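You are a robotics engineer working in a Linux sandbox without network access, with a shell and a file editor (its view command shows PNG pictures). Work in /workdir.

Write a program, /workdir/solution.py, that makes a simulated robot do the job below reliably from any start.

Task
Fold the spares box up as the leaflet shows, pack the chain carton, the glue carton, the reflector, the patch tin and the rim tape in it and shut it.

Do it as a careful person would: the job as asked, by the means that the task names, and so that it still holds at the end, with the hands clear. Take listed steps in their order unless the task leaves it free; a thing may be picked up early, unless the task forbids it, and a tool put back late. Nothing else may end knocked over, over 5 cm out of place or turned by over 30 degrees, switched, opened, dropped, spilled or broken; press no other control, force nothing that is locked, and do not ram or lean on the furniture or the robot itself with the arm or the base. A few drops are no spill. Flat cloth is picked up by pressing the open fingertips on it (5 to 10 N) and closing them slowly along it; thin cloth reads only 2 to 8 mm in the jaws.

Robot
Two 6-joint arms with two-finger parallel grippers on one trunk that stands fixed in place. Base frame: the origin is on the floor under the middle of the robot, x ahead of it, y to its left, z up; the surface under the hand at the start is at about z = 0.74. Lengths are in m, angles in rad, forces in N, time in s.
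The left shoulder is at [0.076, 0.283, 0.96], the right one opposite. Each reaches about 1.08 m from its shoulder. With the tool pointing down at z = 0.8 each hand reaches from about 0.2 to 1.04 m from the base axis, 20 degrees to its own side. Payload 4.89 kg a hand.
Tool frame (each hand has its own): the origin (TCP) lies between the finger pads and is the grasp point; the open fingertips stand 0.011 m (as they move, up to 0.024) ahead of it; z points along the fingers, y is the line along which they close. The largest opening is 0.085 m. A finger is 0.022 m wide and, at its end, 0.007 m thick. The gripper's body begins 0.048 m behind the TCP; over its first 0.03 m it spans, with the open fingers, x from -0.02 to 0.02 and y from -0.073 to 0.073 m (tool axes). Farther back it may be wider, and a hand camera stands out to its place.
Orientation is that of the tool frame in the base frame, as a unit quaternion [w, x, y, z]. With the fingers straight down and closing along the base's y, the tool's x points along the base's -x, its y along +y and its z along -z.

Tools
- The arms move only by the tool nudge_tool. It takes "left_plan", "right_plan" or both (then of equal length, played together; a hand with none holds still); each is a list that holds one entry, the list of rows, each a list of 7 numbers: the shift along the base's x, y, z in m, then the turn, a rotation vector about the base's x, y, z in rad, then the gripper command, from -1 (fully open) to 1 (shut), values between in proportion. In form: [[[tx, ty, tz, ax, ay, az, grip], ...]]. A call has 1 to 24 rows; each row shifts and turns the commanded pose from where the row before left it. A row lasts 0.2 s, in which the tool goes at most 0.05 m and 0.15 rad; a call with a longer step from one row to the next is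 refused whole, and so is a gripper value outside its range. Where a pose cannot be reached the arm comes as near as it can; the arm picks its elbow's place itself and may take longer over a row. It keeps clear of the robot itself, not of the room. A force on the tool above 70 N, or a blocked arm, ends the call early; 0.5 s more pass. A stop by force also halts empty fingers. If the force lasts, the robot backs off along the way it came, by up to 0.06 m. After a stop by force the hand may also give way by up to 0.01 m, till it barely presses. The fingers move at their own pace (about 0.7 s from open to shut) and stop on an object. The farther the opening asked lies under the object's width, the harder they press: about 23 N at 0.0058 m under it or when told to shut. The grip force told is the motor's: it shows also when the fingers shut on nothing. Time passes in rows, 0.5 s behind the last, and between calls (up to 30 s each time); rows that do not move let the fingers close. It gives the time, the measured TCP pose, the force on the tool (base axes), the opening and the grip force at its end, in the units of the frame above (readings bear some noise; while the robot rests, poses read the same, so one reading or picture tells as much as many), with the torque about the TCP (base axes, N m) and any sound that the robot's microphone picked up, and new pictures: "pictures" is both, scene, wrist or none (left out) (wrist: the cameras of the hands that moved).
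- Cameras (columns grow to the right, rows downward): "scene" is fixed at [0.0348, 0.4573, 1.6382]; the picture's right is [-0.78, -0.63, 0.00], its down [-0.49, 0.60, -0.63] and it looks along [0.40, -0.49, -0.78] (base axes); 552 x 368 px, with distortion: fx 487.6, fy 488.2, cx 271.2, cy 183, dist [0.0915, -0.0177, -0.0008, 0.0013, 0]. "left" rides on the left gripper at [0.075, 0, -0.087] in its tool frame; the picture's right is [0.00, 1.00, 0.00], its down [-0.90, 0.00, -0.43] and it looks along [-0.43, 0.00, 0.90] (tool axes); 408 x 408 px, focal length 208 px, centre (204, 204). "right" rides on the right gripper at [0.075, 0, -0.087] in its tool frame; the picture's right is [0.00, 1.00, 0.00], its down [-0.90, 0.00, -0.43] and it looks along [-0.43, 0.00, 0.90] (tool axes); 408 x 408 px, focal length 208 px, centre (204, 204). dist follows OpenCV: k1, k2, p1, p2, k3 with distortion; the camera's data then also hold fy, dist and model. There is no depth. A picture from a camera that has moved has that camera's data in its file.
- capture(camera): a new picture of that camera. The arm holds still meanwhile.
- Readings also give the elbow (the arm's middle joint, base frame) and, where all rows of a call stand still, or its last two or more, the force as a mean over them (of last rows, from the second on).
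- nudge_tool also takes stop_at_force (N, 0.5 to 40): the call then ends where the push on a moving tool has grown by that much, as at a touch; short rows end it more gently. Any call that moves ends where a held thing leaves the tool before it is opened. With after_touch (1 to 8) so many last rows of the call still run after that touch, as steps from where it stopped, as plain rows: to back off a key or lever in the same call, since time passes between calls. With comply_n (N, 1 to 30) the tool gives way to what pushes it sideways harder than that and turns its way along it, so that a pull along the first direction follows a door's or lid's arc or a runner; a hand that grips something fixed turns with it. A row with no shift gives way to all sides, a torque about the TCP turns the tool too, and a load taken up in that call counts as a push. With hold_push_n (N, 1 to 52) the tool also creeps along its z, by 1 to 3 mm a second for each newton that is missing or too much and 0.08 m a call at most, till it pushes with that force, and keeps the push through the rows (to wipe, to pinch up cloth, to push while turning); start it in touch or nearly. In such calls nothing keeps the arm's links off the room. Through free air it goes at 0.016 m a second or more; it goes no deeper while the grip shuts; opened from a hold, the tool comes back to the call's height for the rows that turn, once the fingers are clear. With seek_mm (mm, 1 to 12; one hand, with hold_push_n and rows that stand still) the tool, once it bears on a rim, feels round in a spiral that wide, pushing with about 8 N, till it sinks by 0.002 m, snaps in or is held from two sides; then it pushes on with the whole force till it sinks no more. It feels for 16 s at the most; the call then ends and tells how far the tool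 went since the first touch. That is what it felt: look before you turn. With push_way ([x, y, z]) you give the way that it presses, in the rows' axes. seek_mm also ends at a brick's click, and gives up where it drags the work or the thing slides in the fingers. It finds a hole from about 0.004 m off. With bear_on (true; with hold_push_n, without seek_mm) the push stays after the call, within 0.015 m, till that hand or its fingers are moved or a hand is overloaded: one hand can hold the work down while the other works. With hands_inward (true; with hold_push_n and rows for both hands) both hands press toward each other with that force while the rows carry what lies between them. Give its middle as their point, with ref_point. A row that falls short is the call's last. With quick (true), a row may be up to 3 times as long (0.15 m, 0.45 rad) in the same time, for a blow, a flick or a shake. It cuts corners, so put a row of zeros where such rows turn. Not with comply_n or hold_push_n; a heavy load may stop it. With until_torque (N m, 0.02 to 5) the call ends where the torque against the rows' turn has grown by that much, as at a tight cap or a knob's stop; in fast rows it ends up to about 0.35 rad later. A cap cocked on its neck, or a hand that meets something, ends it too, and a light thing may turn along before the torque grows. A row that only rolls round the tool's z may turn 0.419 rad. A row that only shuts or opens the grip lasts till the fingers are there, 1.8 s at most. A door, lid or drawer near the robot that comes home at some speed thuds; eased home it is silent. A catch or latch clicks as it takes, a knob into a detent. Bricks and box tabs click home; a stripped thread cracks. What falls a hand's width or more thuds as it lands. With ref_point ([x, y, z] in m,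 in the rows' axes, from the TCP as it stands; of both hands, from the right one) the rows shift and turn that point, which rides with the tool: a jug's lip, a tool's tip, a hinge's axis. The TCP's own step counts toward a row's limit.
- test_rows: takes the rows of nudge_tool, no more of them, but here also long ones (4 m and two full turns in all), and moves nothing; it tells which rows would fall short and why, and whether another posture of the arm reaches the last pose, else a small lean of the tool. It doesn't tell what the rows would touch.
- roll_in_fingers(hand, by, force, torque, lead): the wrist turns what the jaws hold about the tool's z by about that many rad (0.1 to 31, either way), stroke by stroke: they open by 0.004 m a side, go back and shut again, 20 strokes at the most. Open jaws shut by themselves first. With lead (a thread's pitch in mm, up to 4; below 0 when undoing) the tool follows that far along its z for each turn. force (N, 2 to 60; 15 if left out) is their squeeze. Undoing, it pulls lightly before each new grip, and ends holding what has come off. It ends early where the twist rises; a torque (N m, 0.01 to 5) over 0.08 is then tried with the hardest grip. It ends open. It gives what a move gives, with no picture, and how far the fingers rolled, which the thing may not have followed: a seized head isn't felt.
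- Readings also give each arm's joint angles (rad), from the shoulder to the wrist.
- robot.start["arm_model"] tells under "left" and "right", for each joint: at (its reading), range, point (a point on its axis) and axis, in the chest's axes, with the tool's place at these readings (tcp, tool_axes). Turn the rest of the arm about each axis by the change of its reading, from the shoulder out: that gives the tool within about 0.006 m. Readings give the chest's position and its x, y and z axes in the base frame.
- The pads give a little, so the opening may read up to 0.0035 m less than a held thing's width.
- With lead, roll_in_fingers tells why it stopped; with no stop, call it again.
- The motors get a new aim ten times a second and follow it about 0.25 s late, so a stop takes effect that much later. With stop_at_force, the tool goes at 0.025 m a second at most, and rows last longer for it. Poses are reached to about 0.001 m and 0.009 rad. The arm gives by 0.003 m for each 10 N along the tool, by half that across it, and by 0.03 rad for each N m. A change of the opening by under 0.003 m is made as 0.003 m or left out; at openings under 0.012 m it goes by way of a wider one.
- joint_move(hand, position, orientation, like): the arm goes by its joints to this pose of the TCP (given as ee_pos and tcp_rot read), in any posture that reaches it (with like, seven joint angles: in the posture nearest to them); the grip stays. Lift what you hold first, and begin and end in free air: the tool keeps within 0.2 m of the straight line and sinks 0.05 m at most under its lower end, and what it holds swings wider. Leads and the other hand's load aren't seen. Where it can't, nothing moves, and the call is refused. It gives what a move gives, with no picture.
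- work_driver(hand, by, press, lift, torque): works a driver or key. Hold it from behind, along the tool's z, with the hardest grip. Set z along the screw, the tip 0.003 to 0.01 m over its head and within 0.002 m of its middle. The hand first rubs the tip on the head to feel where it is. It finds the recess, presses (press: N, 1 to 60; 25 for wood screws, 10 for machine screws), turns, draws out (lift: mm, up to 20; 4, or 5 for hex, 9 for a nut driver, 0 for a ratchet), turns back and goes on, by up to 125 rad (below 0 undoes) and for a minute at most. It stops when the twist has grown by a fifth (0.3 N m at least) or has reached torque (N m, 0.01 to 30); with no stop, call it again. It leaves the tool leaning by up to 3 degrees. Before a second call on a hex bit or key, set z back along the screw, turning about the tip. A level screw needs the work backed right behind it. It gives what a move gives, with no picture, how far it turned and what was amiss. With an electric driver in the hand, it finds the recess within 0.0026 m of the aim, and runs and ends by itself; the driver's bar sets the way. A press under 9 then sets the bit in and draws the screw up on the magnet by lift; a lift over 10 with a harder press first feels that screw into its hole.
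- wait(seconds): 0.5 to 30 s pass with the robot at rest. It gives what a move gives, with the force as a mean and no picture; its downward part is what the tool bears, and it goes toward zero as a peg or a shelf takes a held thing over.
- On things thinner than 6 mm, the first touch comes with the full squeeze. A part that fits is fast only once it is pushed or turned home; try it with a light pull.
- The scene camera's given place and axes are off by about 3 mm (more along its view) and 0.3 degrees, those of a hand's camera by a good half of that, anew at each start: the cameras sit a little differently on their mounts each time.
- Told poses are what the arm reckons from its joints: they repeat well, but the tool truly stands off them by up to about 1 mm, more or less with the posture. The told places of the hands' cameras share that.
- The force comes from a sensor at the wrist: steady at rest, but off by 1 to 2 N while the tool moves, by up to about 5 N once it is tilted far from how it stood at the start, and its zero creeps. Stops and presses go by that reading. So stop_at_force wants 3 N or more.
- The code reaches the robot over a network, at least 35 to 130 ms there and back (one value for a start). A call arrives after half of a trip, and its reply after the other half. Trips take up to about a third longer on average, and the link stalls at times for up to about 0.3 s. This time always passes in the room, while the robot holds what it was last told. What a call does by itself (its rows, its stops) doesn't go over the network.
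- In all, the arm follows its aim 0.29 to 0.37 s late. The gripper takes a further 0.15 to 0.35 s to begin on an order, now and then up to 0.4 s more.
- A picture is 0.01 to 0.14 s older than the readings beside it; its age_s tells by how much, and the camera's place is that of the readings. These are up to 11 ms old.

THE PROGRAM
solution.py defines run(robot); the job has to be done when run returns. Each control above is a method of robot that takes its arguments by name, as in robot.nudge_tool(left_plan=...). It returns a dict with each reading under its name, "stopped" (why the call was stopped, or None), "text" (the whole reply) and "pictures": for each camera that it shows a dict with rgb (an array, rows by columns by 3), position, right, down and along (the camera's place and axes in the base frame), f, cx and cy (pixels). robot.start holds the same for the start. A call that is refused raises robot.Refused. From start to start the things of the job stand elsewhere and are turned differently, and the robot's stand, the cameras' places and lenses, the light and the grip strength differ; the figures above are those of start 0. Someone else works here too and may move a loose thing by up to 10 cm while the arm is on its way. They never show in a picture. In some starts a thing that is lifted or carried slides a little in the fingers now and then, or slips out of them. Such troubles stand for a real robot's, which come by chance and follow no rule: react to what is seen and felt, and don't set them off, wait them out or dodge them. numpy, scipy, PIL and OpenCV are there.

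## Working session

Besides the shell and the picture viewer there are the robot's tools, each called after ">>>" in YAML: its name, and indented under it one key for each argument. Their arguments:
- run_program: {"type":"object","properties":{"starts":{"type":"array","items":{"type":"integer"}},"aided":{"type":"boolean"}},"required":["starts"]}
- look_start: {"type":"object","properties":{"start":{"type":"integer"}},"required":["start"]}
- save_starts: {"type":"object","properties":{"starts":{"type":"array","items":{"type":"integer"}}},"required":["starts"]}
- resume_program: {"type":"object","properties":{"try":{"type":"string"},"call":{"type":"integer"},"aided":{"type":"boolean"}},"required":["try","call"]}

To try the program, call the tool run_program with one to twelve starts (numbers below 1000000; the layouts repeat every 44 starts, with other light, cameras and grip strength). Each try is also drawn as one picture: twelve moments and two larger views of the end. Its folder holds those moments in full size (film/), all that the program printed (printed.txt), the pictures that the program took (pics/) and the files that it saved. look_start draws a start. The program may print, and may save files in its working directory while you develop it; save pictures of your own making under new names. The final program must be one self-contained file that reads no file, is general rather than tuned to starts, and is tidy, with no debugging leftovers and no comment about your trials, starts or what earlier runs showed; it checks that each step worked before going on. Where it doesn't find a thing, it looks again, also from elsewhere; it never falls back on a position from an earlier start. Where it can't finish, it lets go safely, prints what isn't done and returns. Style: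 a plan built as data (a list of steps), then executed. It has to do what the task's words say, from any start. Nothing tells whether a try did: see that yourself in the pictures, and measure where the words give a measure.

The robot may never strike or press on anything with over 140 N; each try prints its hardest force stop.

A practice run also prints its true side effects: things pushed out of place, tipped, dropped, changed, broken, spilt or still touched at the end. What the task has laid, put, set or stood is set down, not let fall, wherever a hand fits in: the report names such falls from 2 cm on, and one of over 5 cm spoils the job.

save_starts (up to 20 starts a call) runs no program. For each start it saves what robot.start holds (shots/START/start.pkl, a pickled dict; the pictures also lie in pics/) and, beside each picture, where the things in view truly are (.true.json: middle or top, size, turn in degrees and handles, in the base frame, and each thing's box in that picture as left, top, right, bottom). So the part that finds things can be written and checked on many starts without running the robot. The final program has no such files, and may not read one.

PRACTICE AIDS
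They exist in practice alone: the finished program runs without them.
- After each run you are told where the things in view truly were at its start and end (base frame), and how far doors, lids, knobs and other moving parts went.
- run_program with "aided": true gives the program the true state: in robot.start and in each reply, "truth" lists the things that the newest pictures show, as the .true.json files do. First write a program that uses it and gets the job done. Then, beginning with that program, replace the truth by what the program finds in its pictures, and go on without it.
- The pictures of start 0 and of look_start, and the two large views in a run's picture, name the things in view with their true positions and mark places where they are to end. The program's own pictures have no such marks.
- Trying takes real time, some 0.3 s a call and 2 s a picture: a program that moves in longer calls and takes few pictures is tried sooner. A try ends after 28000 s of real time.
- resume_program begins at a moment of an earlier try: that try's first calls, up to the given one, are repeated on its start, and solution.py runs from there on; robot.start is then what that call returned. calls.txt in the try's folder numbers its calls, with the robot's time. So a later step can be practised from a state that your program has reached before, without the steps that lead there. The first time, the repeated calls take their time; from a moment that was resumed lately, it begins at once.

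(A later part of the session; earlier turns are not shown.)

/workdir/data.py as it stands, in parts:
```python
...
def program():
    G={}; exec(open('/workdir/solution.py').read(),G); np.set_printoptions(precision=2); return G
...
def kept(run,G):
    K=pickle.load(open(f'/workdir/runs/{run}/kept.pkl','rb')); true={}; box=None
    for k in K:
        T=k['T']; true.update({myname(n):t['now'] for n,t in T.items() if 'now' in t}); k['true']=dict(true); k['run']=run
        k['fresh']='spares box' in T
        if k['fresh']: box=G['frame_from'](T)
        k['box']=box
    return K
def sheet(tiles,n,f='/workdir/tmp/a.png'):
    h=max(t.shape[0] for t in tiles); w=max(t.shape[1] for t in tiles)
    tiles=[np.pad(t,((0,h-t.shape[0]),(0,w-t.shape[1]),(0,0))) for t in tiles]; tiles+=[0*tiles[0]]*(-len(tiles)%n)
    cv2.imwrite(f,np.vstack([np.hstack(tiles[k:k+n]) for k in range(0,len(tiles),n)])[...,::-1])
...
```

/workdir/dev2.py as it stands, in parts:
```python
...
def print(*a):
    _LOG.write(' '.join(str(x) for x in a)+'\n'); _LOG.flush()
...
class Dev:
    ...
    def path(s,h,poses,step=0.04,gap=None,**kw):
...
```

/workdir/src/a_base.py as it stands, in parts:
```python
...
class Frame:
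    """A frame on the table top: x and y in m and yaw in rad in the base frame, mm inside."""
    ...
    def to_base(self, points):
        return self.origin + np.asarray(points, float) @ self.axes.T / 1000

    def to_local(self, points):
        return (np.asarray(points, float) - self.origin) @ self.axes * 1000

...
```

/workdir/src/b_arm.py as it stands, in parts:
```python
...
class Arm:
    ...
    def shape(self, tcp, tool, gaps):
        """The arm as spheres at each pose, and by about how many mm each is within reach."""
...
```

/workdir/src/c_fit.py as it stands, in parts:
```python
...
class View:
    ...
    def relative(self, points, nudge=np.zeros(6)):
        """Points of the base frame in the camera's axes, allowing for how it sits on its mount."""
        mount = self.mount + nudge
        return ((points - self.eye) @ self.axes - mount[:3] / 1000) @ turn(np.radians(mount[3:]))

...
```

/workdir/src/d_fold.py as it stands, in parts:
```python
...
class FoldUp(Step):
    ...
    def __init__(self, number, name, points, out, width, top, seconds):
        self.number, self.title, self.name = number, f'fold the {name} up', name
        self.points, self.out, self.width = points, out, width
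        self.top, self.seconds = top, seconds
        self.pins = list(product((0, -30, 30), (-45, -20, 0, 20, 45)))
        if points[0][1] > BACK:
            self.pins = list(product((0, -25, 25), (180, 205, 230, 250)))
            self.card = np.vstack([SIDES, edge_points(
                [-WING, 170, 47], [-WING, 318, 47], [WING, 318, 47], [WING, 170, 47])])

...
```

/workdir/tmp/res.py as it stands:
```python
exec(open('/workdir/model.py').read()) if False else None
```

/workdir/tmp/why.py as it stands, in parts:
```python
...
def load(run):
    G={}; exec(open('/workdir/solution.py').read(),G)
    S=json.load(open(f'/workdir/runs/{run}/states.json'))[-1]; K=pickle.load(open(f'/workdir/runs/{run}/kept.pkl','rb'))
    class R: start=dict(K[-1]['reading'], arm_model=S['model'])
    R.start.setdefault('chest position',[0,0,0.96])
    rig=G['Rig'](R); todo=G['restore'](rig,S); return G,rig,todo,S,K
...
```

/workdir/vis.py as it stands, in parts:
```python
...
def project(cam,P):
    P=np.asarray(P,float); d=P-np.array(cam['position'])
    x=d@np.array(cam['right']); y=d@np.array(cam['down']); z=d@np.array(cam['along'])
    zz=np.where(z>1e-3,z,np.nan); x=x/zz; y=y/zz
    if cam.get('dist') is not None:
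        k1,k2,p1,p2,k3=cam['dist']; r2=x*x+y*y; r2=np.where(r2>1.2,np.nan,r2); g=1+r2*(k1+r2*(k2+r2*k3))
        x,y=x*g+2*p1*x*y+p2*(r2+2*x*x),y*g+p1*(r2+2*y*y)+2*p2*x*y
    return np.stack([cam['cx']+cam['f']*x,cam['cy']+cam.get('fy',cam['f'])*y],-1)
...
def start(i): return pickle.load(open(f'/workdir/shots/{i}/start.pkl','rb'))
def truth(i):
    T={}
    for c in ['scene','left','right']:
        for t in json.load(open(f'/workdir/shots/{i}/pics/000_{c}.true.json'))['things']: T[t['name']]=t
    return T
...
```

```bash
cd /workdir; echo; cat tmp/v9.py; echo; cat tmp/v4.py; echo; cat tmp/v3.py; cat res.py lg.sh vis.py
```

```text
import sys,time; sys.path.insert(0,'/workdir')
from data import *
from vis import start,truth
G=program(); globals().update({k:G[k] for k in 'Frame block disc span search fit sample Z product'.split()})
def ring(outer,inner,z):
    h=G['heading']
    return {str(a):G['prism']([r/2*h(b)+z*Z for r,b in ((outer,a),(outer,a+20),(inner,a+20),(inner,a))],-0.1*Z) for a in range(0,360,20)}
PALE=(-1,1,0,0.05); BRIGHT=(0,0,0.4,0.12)
SP={'chain carton':({'it':block(90,46,22,9)},[PALE]),'glue carton':({'it':block(86,26,20,9)},[PALE,(0,1,-1,0.08),(0,0.5,0,0.08)]),
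    'reflector':({'it':block(61,33,0.1,27)},[(0,0,0.25,0)]),'patch tin':({'it':disc(52,19,9)},[(1,-2,1,0.35),BRIGHT]),'rim tape':(ring(50,28,26),[(0.8,0,0,-0.1),(0.9,-0.3,-0.3,-0.08)])}
def tint_of(mixes,ground,corners):
    def tint(view):
        pts=np.array(list(product(span(-75,75,10),span(-140,140,10),[9])))
        d=view.logs-np.nanmedian(sample(view.logs,view.project(ground.to_base(pts))),0); m=np.float32(mixes)
        return np.clip((d@m[:,:3].T-m[:,3]).max(-1),0,CAP if mixes[0][0]!=0.8 else 0.4)
    return tint
CAP=0.16
def one(i):
    S=start(i); T=truth(i); out=[]
    if 'spares board' not in T: return out
    class R: start=S
    rig=G['Rig'](R); v=G['View'](rig,'left',S['pictures']['left']); b=T['spares board']; B=Frame(*b['centre'][:2],np.radians(b['yaw']))
    for n,(sh,hue) in SP.items():
        if n not in T: continue
        t=T[n]; F=Frame(*t['centre'][:2],np.radians(t['yaw'])); size=t['size']
        if not np.isfinite(sample(v.logs,v.project(F.to_base(G['corners_of'](sh))))).all(): continue
        tint=tint_of(hue,B,None); t0=time.time(); rnd=size[0]==size[1]
        f=search([v],tint,sh,B,[0] if rnd else span(-90,84,6),span(-240,240,4),span(-240,240,4),8)
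        r=fit([v],tint,lambda a:sh,f,spacing=2,reaches=(5,3,2,2)); e=F.to_local(r.frame.origin)[:2]; dy=0 if rnd else (np.degrees(r.frame.place[2])-t['yaw']+90)%180-90
        out.append((i,n,*e,dy,r.share,time.time()-t0))
    return out
if __name__=='__main__':
    from multiprocessing import Pool
    with Pool(2) as p: R=sum(p.map(one,range(44)),[])
    for n in SP:
        E=np.array([r[2:] for r in R if r[1]==n]); ok=np.hypot(E[:,0],E[:,1])<8
        print(n,len(E),'sd',E[ok,:3].std(0),'share',np.sort(E[ok,3])[:4],'t',E[:,4].mean().round(1),'bad',[(r[0],int(100*r[5])) for r in R if r[1]==n and np.hypot(r[2],r[3])>=8])

import sys,time; sys.path.insert(0,'/workdir')
from data import *
from vis import start,truth
G=program(); sp=G['span']; Frame=G['Frame']
def one(i):
    S=start(i); T=truth(i)
    class R: start=S
    rig=G['Rig'](R); V=[G['View'](rig,c,S['pictures'][c]) for c in('scene','left','right')]; t=time.time()
    b=G['frame_from']({k.replace('spares box ',''):v for k,v in T.items()})
    f=b
    F=G['fit'](V,G['card_tint'],G['panels'],f)
    top={'top':G['prism']([(0,0,0),(0,-1400,0),(800,-1400,0),(800,0,0)],-G['Z'])}
    tb=G['search'](V,G['table_tint'],top,Frame(*F.frame.place[:2],0),sp(-55,55,1),sp(-310,-90,12),sp(350,850,12),30)
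    TB=G['fit'](V,G['table_tint'],lambda a:top,tb,spacing=12)
    lf={'face':G['prism']([(-210,0,0),(210,0,0),(210,141,265),(-210,141,265)],G['Y'])}
    l=G['search'](V,G['paper_tint'],lf,Frame(*F.frame.place[:2],TB.frame.place[2]-np.pi/2),sp(-30,30,2),sp(-450,450,12),sp(110,520,12))
    LF=G['fit'](V,G['paper_tint'],lambda a:lf,l,spacing=10)
    s=f"{i} {np.degrees(TB.frame.place[2]):.0f} {TB.share:.2f} {TB.frame.to_local(b.origin)[:2].round(0)} {TB.frame.to_local(LF.frame.origin)[:2].round(0)}"
    if 0: s+=f" err {LF.frame.to_local(T['box leaflet']['centre'])[:2].round(0)} {(np.degrees(LF.frame.place[2])-T['box leaflet']['yaw']+90)%180-90:.1f}"
    ims=[draw(G,v,S['pictures'][v.camera]['rgb'],lf,LF.frame,(255,0,255),draw(G,v,S['pictures'][v.camera]['rgb'],top,TB.frame)) for v in V[:2]]
    cv2.imwrite(f'/workdir/tmp/t{i}.png',np.hstack([im[:368] for im in ims])[...,::-1])
    return s,dict(table=TB.frame.place.tolist(),leaflet=LF.frame.place.tolist())
if __name__=='__main__':
    from multiprocessing import Pool
    with Pool(2) as p: R=p.map(one,range(44))
    for s,_ in R: print(s.replace('. ',' ').replace('.]',']'),end='; ')
    pickle.dump([r for _,r in R],open('/workdir/tmp/rooms.pkl','wb'))

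import sys,time; sys.path.insert(0,'/workdir')
from data import *
G=program(); tiles=[]
for run in sys.argv[1:]:
    K=kept(run,G); mounts={c:np.zeros(6) for c in('scene','left','right')}
    V=[view_of(G,k,mounts) for k in K[:5]]; t=time.time(); sp=G['span']
    f=G['search'](V,G['card_tint'],G['panels']({}),G['Frame'](0.55,-0.15,np.pi),sp(-54,54,3),sp(-360,360,10),sp(-360,360,10)); t1=time.time()
    err=lambda f,b:np.r_[b.to_local(f.origin)[:2],np.degrees((f.place[2]-b.place[2]+np.pi)%(2*np.pi)-np.pi)]
    b=K[1]['box']; print(run,'search',err(f,b),round(t1-t,1))
    F=G['fit'](V[1:],G['card_tint'],G['panels'],f,cameras=('left','right'),reaches=(8,5,3,2,2,2)); print(' fit',err(F.frame,b),round(F.share,2),F.count,mounts['left'],mounts['right'],round(time.time()-t1,1))
    rng=np.random.default_rng(0); E=[]
    for i,k in enumerate(K):
        if k['hand']=='scene' or not k['fresh']: continue
        v=view_of(G,k,mounts)
        if v.eye[2]<1.08 or v.axes[2,2]>-0.8: continue
        ang={n:a+rng.normal()*2 for n,a in k['true'].items() if abs(a)>2}
        F=G['fit']([v],G['card_tint'],G['panels'],k['box'].shifted(*rng.normal(size=3)*[3,3,0.7]),ang); e=err(F.frame,k['box']); E.append([*e,F.share,F.count])
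        if np.abs(e[:2]).max()>2.5 or F.share<0.75:
            0 and print("  ",i,k['hand'][0],k['step'][-20:],e,round(F.share,2),F.count); tiles.append(draw(G,v,k['pic']['rgb'],G['panels'](F.angles),F.frame)[:300])
    E=np.array(E); print(' mean',E.mean(0),'sd',E.std(0),len(E))
if tiles: sheet(tiles[:8],4)
"""python3 res.py RUNPREFIX 'tag substring' [LAST] [extra.py] -> builds solution.py for resume, prints try and call"""
import sys, json, glob, os
run=sorted(glob.glob(f'/workdir/runs/{sys.argv[1]}*'))[-1]
S=[s for s in json.load(open(run+'/states.json')) if sys.argv[2] in s['tag']][0]
src=f'STATE = {S!r}\n'
for a in sys.argv[3:]: src+=open(a).read() if a.endswith('.py') else f'LAST = {a}\n'
open('/workdir/tmp/extra.py','w').write(src); os.system('sh /workdir/mk.sh /workdir/tmp/extra.py')
print(os.path.basename(run), S['call'], S['tag'])
R=$(ls -d runs/* | tail -1); echo $R; cat $R/log.txt | sed "s/(array.*//; s/'//g; s/  */ /g; s/\[ /[/g" | sed "$1"
import numpy as np, cv2, pickle, json
def project(cam,P):
    P=np.asarray(P,float); d=P-np.array(cam['position'])
    x=d@np.array(cam['right']); y=d@np.array(cam['down']); z=d@np.array(cam['along'])
    zz=np.where(z>1e-3,z,np.nan); x=x/zz; y=y/zz
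    if cam.get('dist') is not None:
        k1,k2,p1,p2,k3=cam['dist']; r2=x*x+y*y; r2=np.where(r2>1.2,np.nan,r2); g=1+r2*(k1+r2*(k2+r2*k3))
        x,y=x*g+2*p1*x*y+p2*(r2+2*x*x),y*g+p1*(r2+2*y*y)+2*p2*x*y
    return np.stack([cam['cx']+cam['f']*x,cam['cy']+cam.get('fy',cam['f'])*y],-1)
def ortho(cam,origin,ex,ey,nx,ny):
    i,j=np.meshgrid(np.arange(nx),np.arange(ny))
    P=np.array(origin)+i[...,None]*np.array(ex)+j[...,None]*np.array(ey)
    uv=np.nan_to_num(project(cam,P)-0.5,nan=-10).astype(np.float32)
    return cv2.remap(np.asarray(cam['rgb']),uv[...,0],uv[...,1],cv2.INTER_LINEAR)
def start(i): return pickle.load(open(f'/workdir/shots/{i}/start.pkl','rb'))
def truth(i):
    T={}
    for c in ['scene','left','right']:
        for t in json.load(open(f'/workdir/shots/{i}/pics/000_{c}.true.json'))['things']: T[t['name']]=t
    return T
def loadpic(f):
    from PIL import Image
    c=json.load(open(f.replace('.png','.json'))); c['rgb']=np.array(Image.open(f).convert('RGB')); return c
```

View /workdir/start0/pics/000_scene.png

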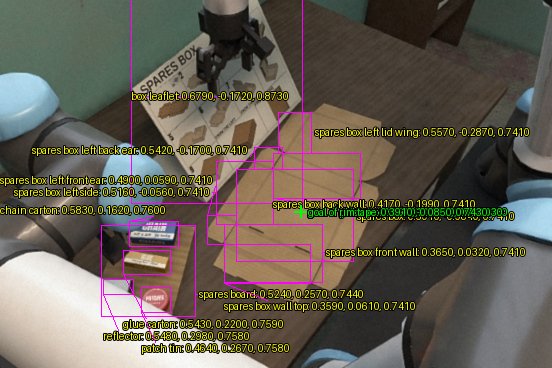

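```bash
cd /workdir && cat > tmp/w1.py <<'E'
import sys; sys.path.insert(0,'/workdir')
from data import *
from vis import truth
G=program(); Frame=G['Frame']; rooms=pickle.load(open('/workdir/tmp/rooms.pkl','rb'))
N=['glue carton','reflector','rim tape','chain carton','patch tin']
for i in range(0,44,3):
    T=truth(i)
    if 'spares board' not in T: continue
    b=T['spares board']; B=Frame(*b['centre'][:2],np.radians(b['yaw'])); tb=Frame(*rooms[i]['table'])
    print(i,tb.to_local(B.origin)[:2].round(0),round(b['yaw']),'lf',round(T.get('box leaflet',{'yaw':0})['yaw']),[(*B.to_local(T[n]['centre'])[:2].round().astype(int).tolist(),round((T[n]['yaw']-b['yaw']+90)%180-90)) if n in T else None for n in N])
E
python3 tmp/w1.py; ls runs | tail -5; ls runs/046_start19 runs/046_start19/film | head -40
```

```text
0 [ 325. -210.] -148 lf -84 [(3, 41, -4), (-42, -22, 5), (-30, -100, 0), (0, 112, 3), (46, -40, 10)]
3 [ 309. -182.] 77 lf -90 [(5, 42, -4), (-42, -22, 5), (-30, -99, 0), (1, 112, 3), (45, -40, 10)]
6 [ 237. -215.] 0 lf -81 [(4, 42, -4), (-42, -22, 5), (-30, -100, 0), (1, 112, 3), (45, -41, 10)]
9 [ 467. -179.] 20 lf -90 [(5, 42, -4), (-42, -22, 5), (-31, -99, 0), (1, 112, 3), (45, -41, 10)]
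12 [ 185. -213.] -17 lf -84 [(4, 42, -4), (-41, -22, 5), (-29, -100, 0), (-1, 112, 3), (46, -39, 10)]
18 [ 262. -195.] -118 lf 0 [(4, 42, -4), (-41, -22, 5), (-29, -100, 0), (-1, 112, 3), (45, -40, 10)]
21 [ 338. -223.] 99 lf -90 [(5, 42, -4), (-42, -23, 5), (-30, -101, 0), (0, 111, 3), (45, -41, 10)]
24 [ 262. -203.] -134 lf -86 [(4, 42, -4), (-42, -23, 5), (-31, -101, 0), (1, 112, 3), (45, -41, 10)]
27 [ 230. -207.] -145 lf -91 [(4, 42, -4), (-42, -22, 5), (-31, -100, 0), (0, 112, 3), (45, -41, 10)]
33 [ 493. -231.] 82 lf -79 [(4, 42, -4), (-42, -23, 5), (-29, -101, 0), (-1, 112, 3), (45, -40, 10)]
36 [ 231. -248.] 69 lf -93 [(3, 42, -4), (-42, -22, 5), (-30, -100, 0), (-1, 112, 3), (45, -39, 10)]
39 [ 353. -249.] -92 lf -88 [(5, 42, -4), (-41, -21, 5), (-29, -100, 0), (0, 112, 3), (45, -39, 10)]
42 [ 235. -204.] 122 lf -81 [(5, 42, -4), (-42, -22, 5), (-30, -100, 0), (0, 112, 3), (46, -40, 10)]
045_start31
046_start0
046_start10
046_start19
047_start31
runs/046_start19:
calls.txt
film
film.png
kept.pkl
log.txt
pics
printed.txt
solution.py
states.json

runs/046_start19/film:
00_0s.png
01_50s.png
02_93s.png
03_158s.png
04_227s.png
05_361s.png
06_503s.png
07_732s.png
08_784s.png
09_965s.png
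10_1131s.png
11_1172s.png
```

```bash
cd /workdir && python3 -c "
import cv2,numpy as np
a=cv2.imread('runs/046_start19/film/02_93s.png'); b=cv2.imread('runs/046_start19/film/11_1172s.png'); print(a.shape)
cv2.imwrite('tmp/a.png',np.hstack([cv2.resize(x,None,fx=500/x.shape[1],fy=500/x.shape[1],interpolation=cv2.INTER_AREA) for x in (a,b)]))"
```

```text
(400, 640, 3)
```

View /workdir/tmp/a.png

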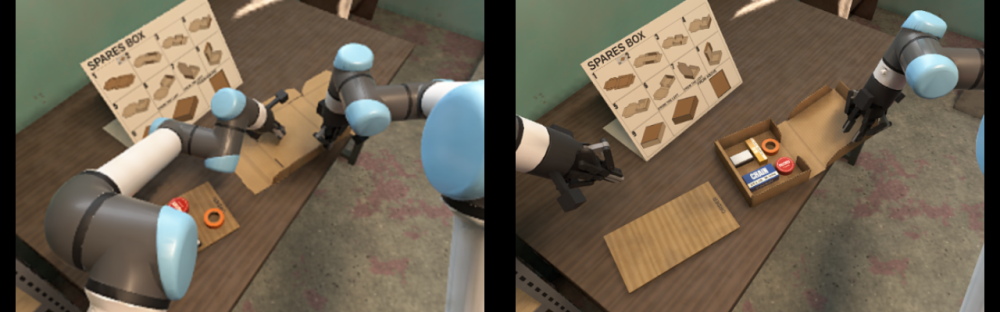

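```bash
cd /workdir && cat > tmp/w2.py <<'E'
import sys; sys.path.insert(0,'/workdir')
from data import *
from vis import start
G=program(); Frame=G['Frame']; rooms=pickle.load(open('/workdir/tmp/rooms.pkl','rb')); tiles=[]
for i in (19,35,9):
    S=start(i); print(i,S['left_ee_pos'],S['right_ee_pos'],rooms[i]['table'],np.round(S['pictures']['left']['along'],2))
    class R: start=S
    rig=G['Rig'](R); v=G['View'](rig,'left',S['pictures']['left']); im=np.array(S['pictures']['left']['rgb']).copy(); tb=Frame(*rooms[i]['table'])
    for a,b in (((320,25,-740),(320,25,300)),((320,25,0),(320,400,0)),((0,0,0),(800,0,0)),((0,0,0),(0,-800,0))):
        P=tb.to_base(np.linspace(a,b,40)); ok=v.relative(P)[:,2]>0.03
        for u,w in v.project(P)[ok].astype(int): cv2.circle(im,(int(u),int(w)),1,(0,255,0),-1)
    tiles.append(im)
sheet(tiles,3)
S=start(19)
class R: start=S
rig=G['Rig'](R); tb=Frame(*rooms[19]['table'])
for h in ([0.33,0.42,1.09],[0.28,0.45,1.09],[0.25,0.48,1.09],[0.22,0.5,1.09]):
    sp,e=rig.left.arm.shape(np.array([h]),G['turn'](np.pi*G['Y'])[None],85); L=tb.to_local(sp[0,:,:3]); print(h,e,(L[:,0]+1000*sp[0,:,3]).max())
E
python3 tmp/w2.py
```

```text
19 [0.5038, 0.2444, 0.9733] [0.6501, -0.3296, 1.0296] [0.23019411869067072, 0.12468749035210985, 0.7662480210879152] [ 0.43  0.   -0.9 ]
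35 [0.5108, 0.2299, 1.0085] [0.5199, -0.2099, 1.0612] [0.22889931595859977, 0.10940840909651046, 0.7860074634280588] [ 0.43  0.   -0.9 ]
9 [0.6283, 0.5031, 1.0176] [0.5572, -0.0597, 1.0476] [0.16115211446265973, 0.46920616693455935, -0.0006238671766933573] [ 0.43  0.   -0.9 ]
[0.33, 0.42, 1.09] [74.45] 338.1189103507162
[0.28, 0.45, 1.09] [17.11] 322.89613837817416
[0.25, 0.48, 1.09] [-12.45] 322.0837163073468
[0.22, 0.5, 1.09] [-41.37] 314.33692664260445
```

View /workdir/tmp/a.png

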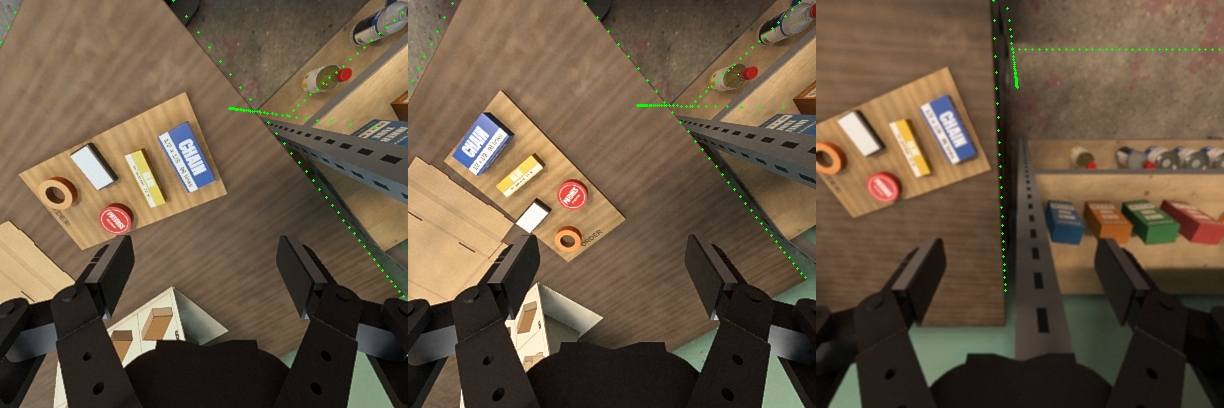

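```bash
cd /workdir && ls runs/046_start19/pics | head -8; ls runs/046_start19/pics | wc -l; grep -n capture runs/046_start19/calls.txt | head -4; df -h /workdir | tail -1; du -sh runs; python3 - <<'E'
import pickle
K=pickle.load(open('/workdir/runs/046_start19/kept.pkl','rb')); print(len(K)); print([(i,k['step'][-9:],k['hand'][0]) for i,k in enumerate(K)][28:62]); print(K[40]['pic'].keys()); print(K[40]['T'].get('glue carton'))
E
```

```text
000_left.json
000_left.png
000_right.json
000_right.png
000_scene.json
000_scene.png
004_scene.json
004_scene.png
146
3:3 7.0 s capture
6:6 14.3 s capture
9:9 17.4 s capture
13:13 27.7 s capture
/dev/vda        252G  2.2G   79G   3% /
630M	runs
60
[(28, 'wall down', 'r'), (29, 'wall down', 'l'), (30, 'wall down', 'l'), (31, 'k wall up', 'r'), (32, 'k wall up', 'r'), (33, 'k wall up', 'r'), (34, 'k wall up', 'r'), (35, 'k wall up', 'r'), (36, 'ue carton', 'r'), (37, 'ue carton', 'r'), (38, 'ue carton', 'r'), (39, 'reflector', 'r'), (40, 'reflector', 'r'), (41, 'reflector', 'r'), (42, ' rim tape', 'r'), (43, ' rim tape', 'r'), (44, ' rim tape', 'r'), (45, 'in carton', 'r'), (46, 'in carton', 'r'), (47, 'in carton', 'r'), (48, 'patch tin', 'r'), (49, 'patch tin', 'r'), (50, 'patch tin', 'r'), (51, 'r wing up', 'r'), (52, 'r wing up', 'r'), (53, 'r wing up', 'r'), (54, 'r wing up', 'r'), (55, 'r wing up', 'r'), (56, 'r wing up', 'r'), (57, 'e flap up', 'r'), (58, 't the lid', 'r'), (59, 't the lid', 'r')]
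dict_keys(['position', 'right', 'down', 'along', 'f', 'cx', 'cy', 'age_s', 'rgb'])
None
```

```bash
cd /workdir && cat > tmp/w3.py <<'E'
import sys; sys.path.insert(0,'/workdir')
from data import *
G=program()
for run in ('046_start19','046_start0'):
    K=kept(run,G); last={}
    for i,k in enumerate(K):
        d={n:round(a) for n,a in k['true'].items() if abs(a-last.get(n,0))>2.5}; last.update(d)
        if d: print(i,k['step'].replace('fold the ','')[:14],{''.join(w[0] for w in n.split()):a for n,a in d.items()},end='; ')
    print('\n')
E
python3 tmp/w3.py | tr -d "'"
```

```text
7 near side up {nbe: -35, ns: 92, nfe: -35}; 12 far side up {fbe: -35, fs: 93, ffe: -35}; 13 far back ear i {fbe: 92, fs: 86}; 16 far front ear  {ffe: 91}; 19 near back ear  {nbe: 91, ns: 86}; 22 near front ear {nfe: 90}; 25 front wall up {fw: 42, wt: 8, iw: 44}; 26 wall top over  {fw: 90, wt: 56, iw: 122}; 28 wall top over  {ns: 89, fs: 89, wt: 82, iw: 97}; 35 back wall up {bw: 11, f: 9}; 38 pack the glue  {l: 10}; 52 far wing up {bw: 0, l: 0}; 53 far wing up {fw: 92}; 54 near wing up {l: 4}; 55 near wing up {l: 0}; 56 near wing up {nw: 93}; 57 flap up {f: 71}; 59 lift the lid {bw: 14, l: 7, nw: 90}; 

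7 near side up {nbe: -37, ns: 93, nfe: -37}; 9 far side up {ns: 90}; 12 far side up {fbe: -34, fs: 92, ffe: -34}; 15 far back ear i {fbe: 92, fs: 86}; 16 far front ear  {ffe: 91}; 17 near back ear  {nbe: 91, ns: 87}; 19 near front ear {fs: 90}; 22 near front ear {nfe: 91}; 25 front wall up {fw: 42, wt: 3, iw: 49}; 28 wall top over  {fw: 91, wt: 56, iw: 123}; 30 wall top over  {wt: 70, iw: 106}; 32 wall top over  {wt: 87, iw: 93}; 37 back wall up {f: 9}; 38 pack the glue  {l: 9}; 40 pack the glue  {bw: 11}; 54 far wing up {bw: 0, l: 0}; 55 flap up {f: 70}; 56 far wing up {l: 4}; 57 far wing up {ns: 90}; 59 far wing up {l: 0}; 60 far wing up {fw: 91}; 61 near wing up {l: 3}; 62 near wing up {l: 0}; 
```

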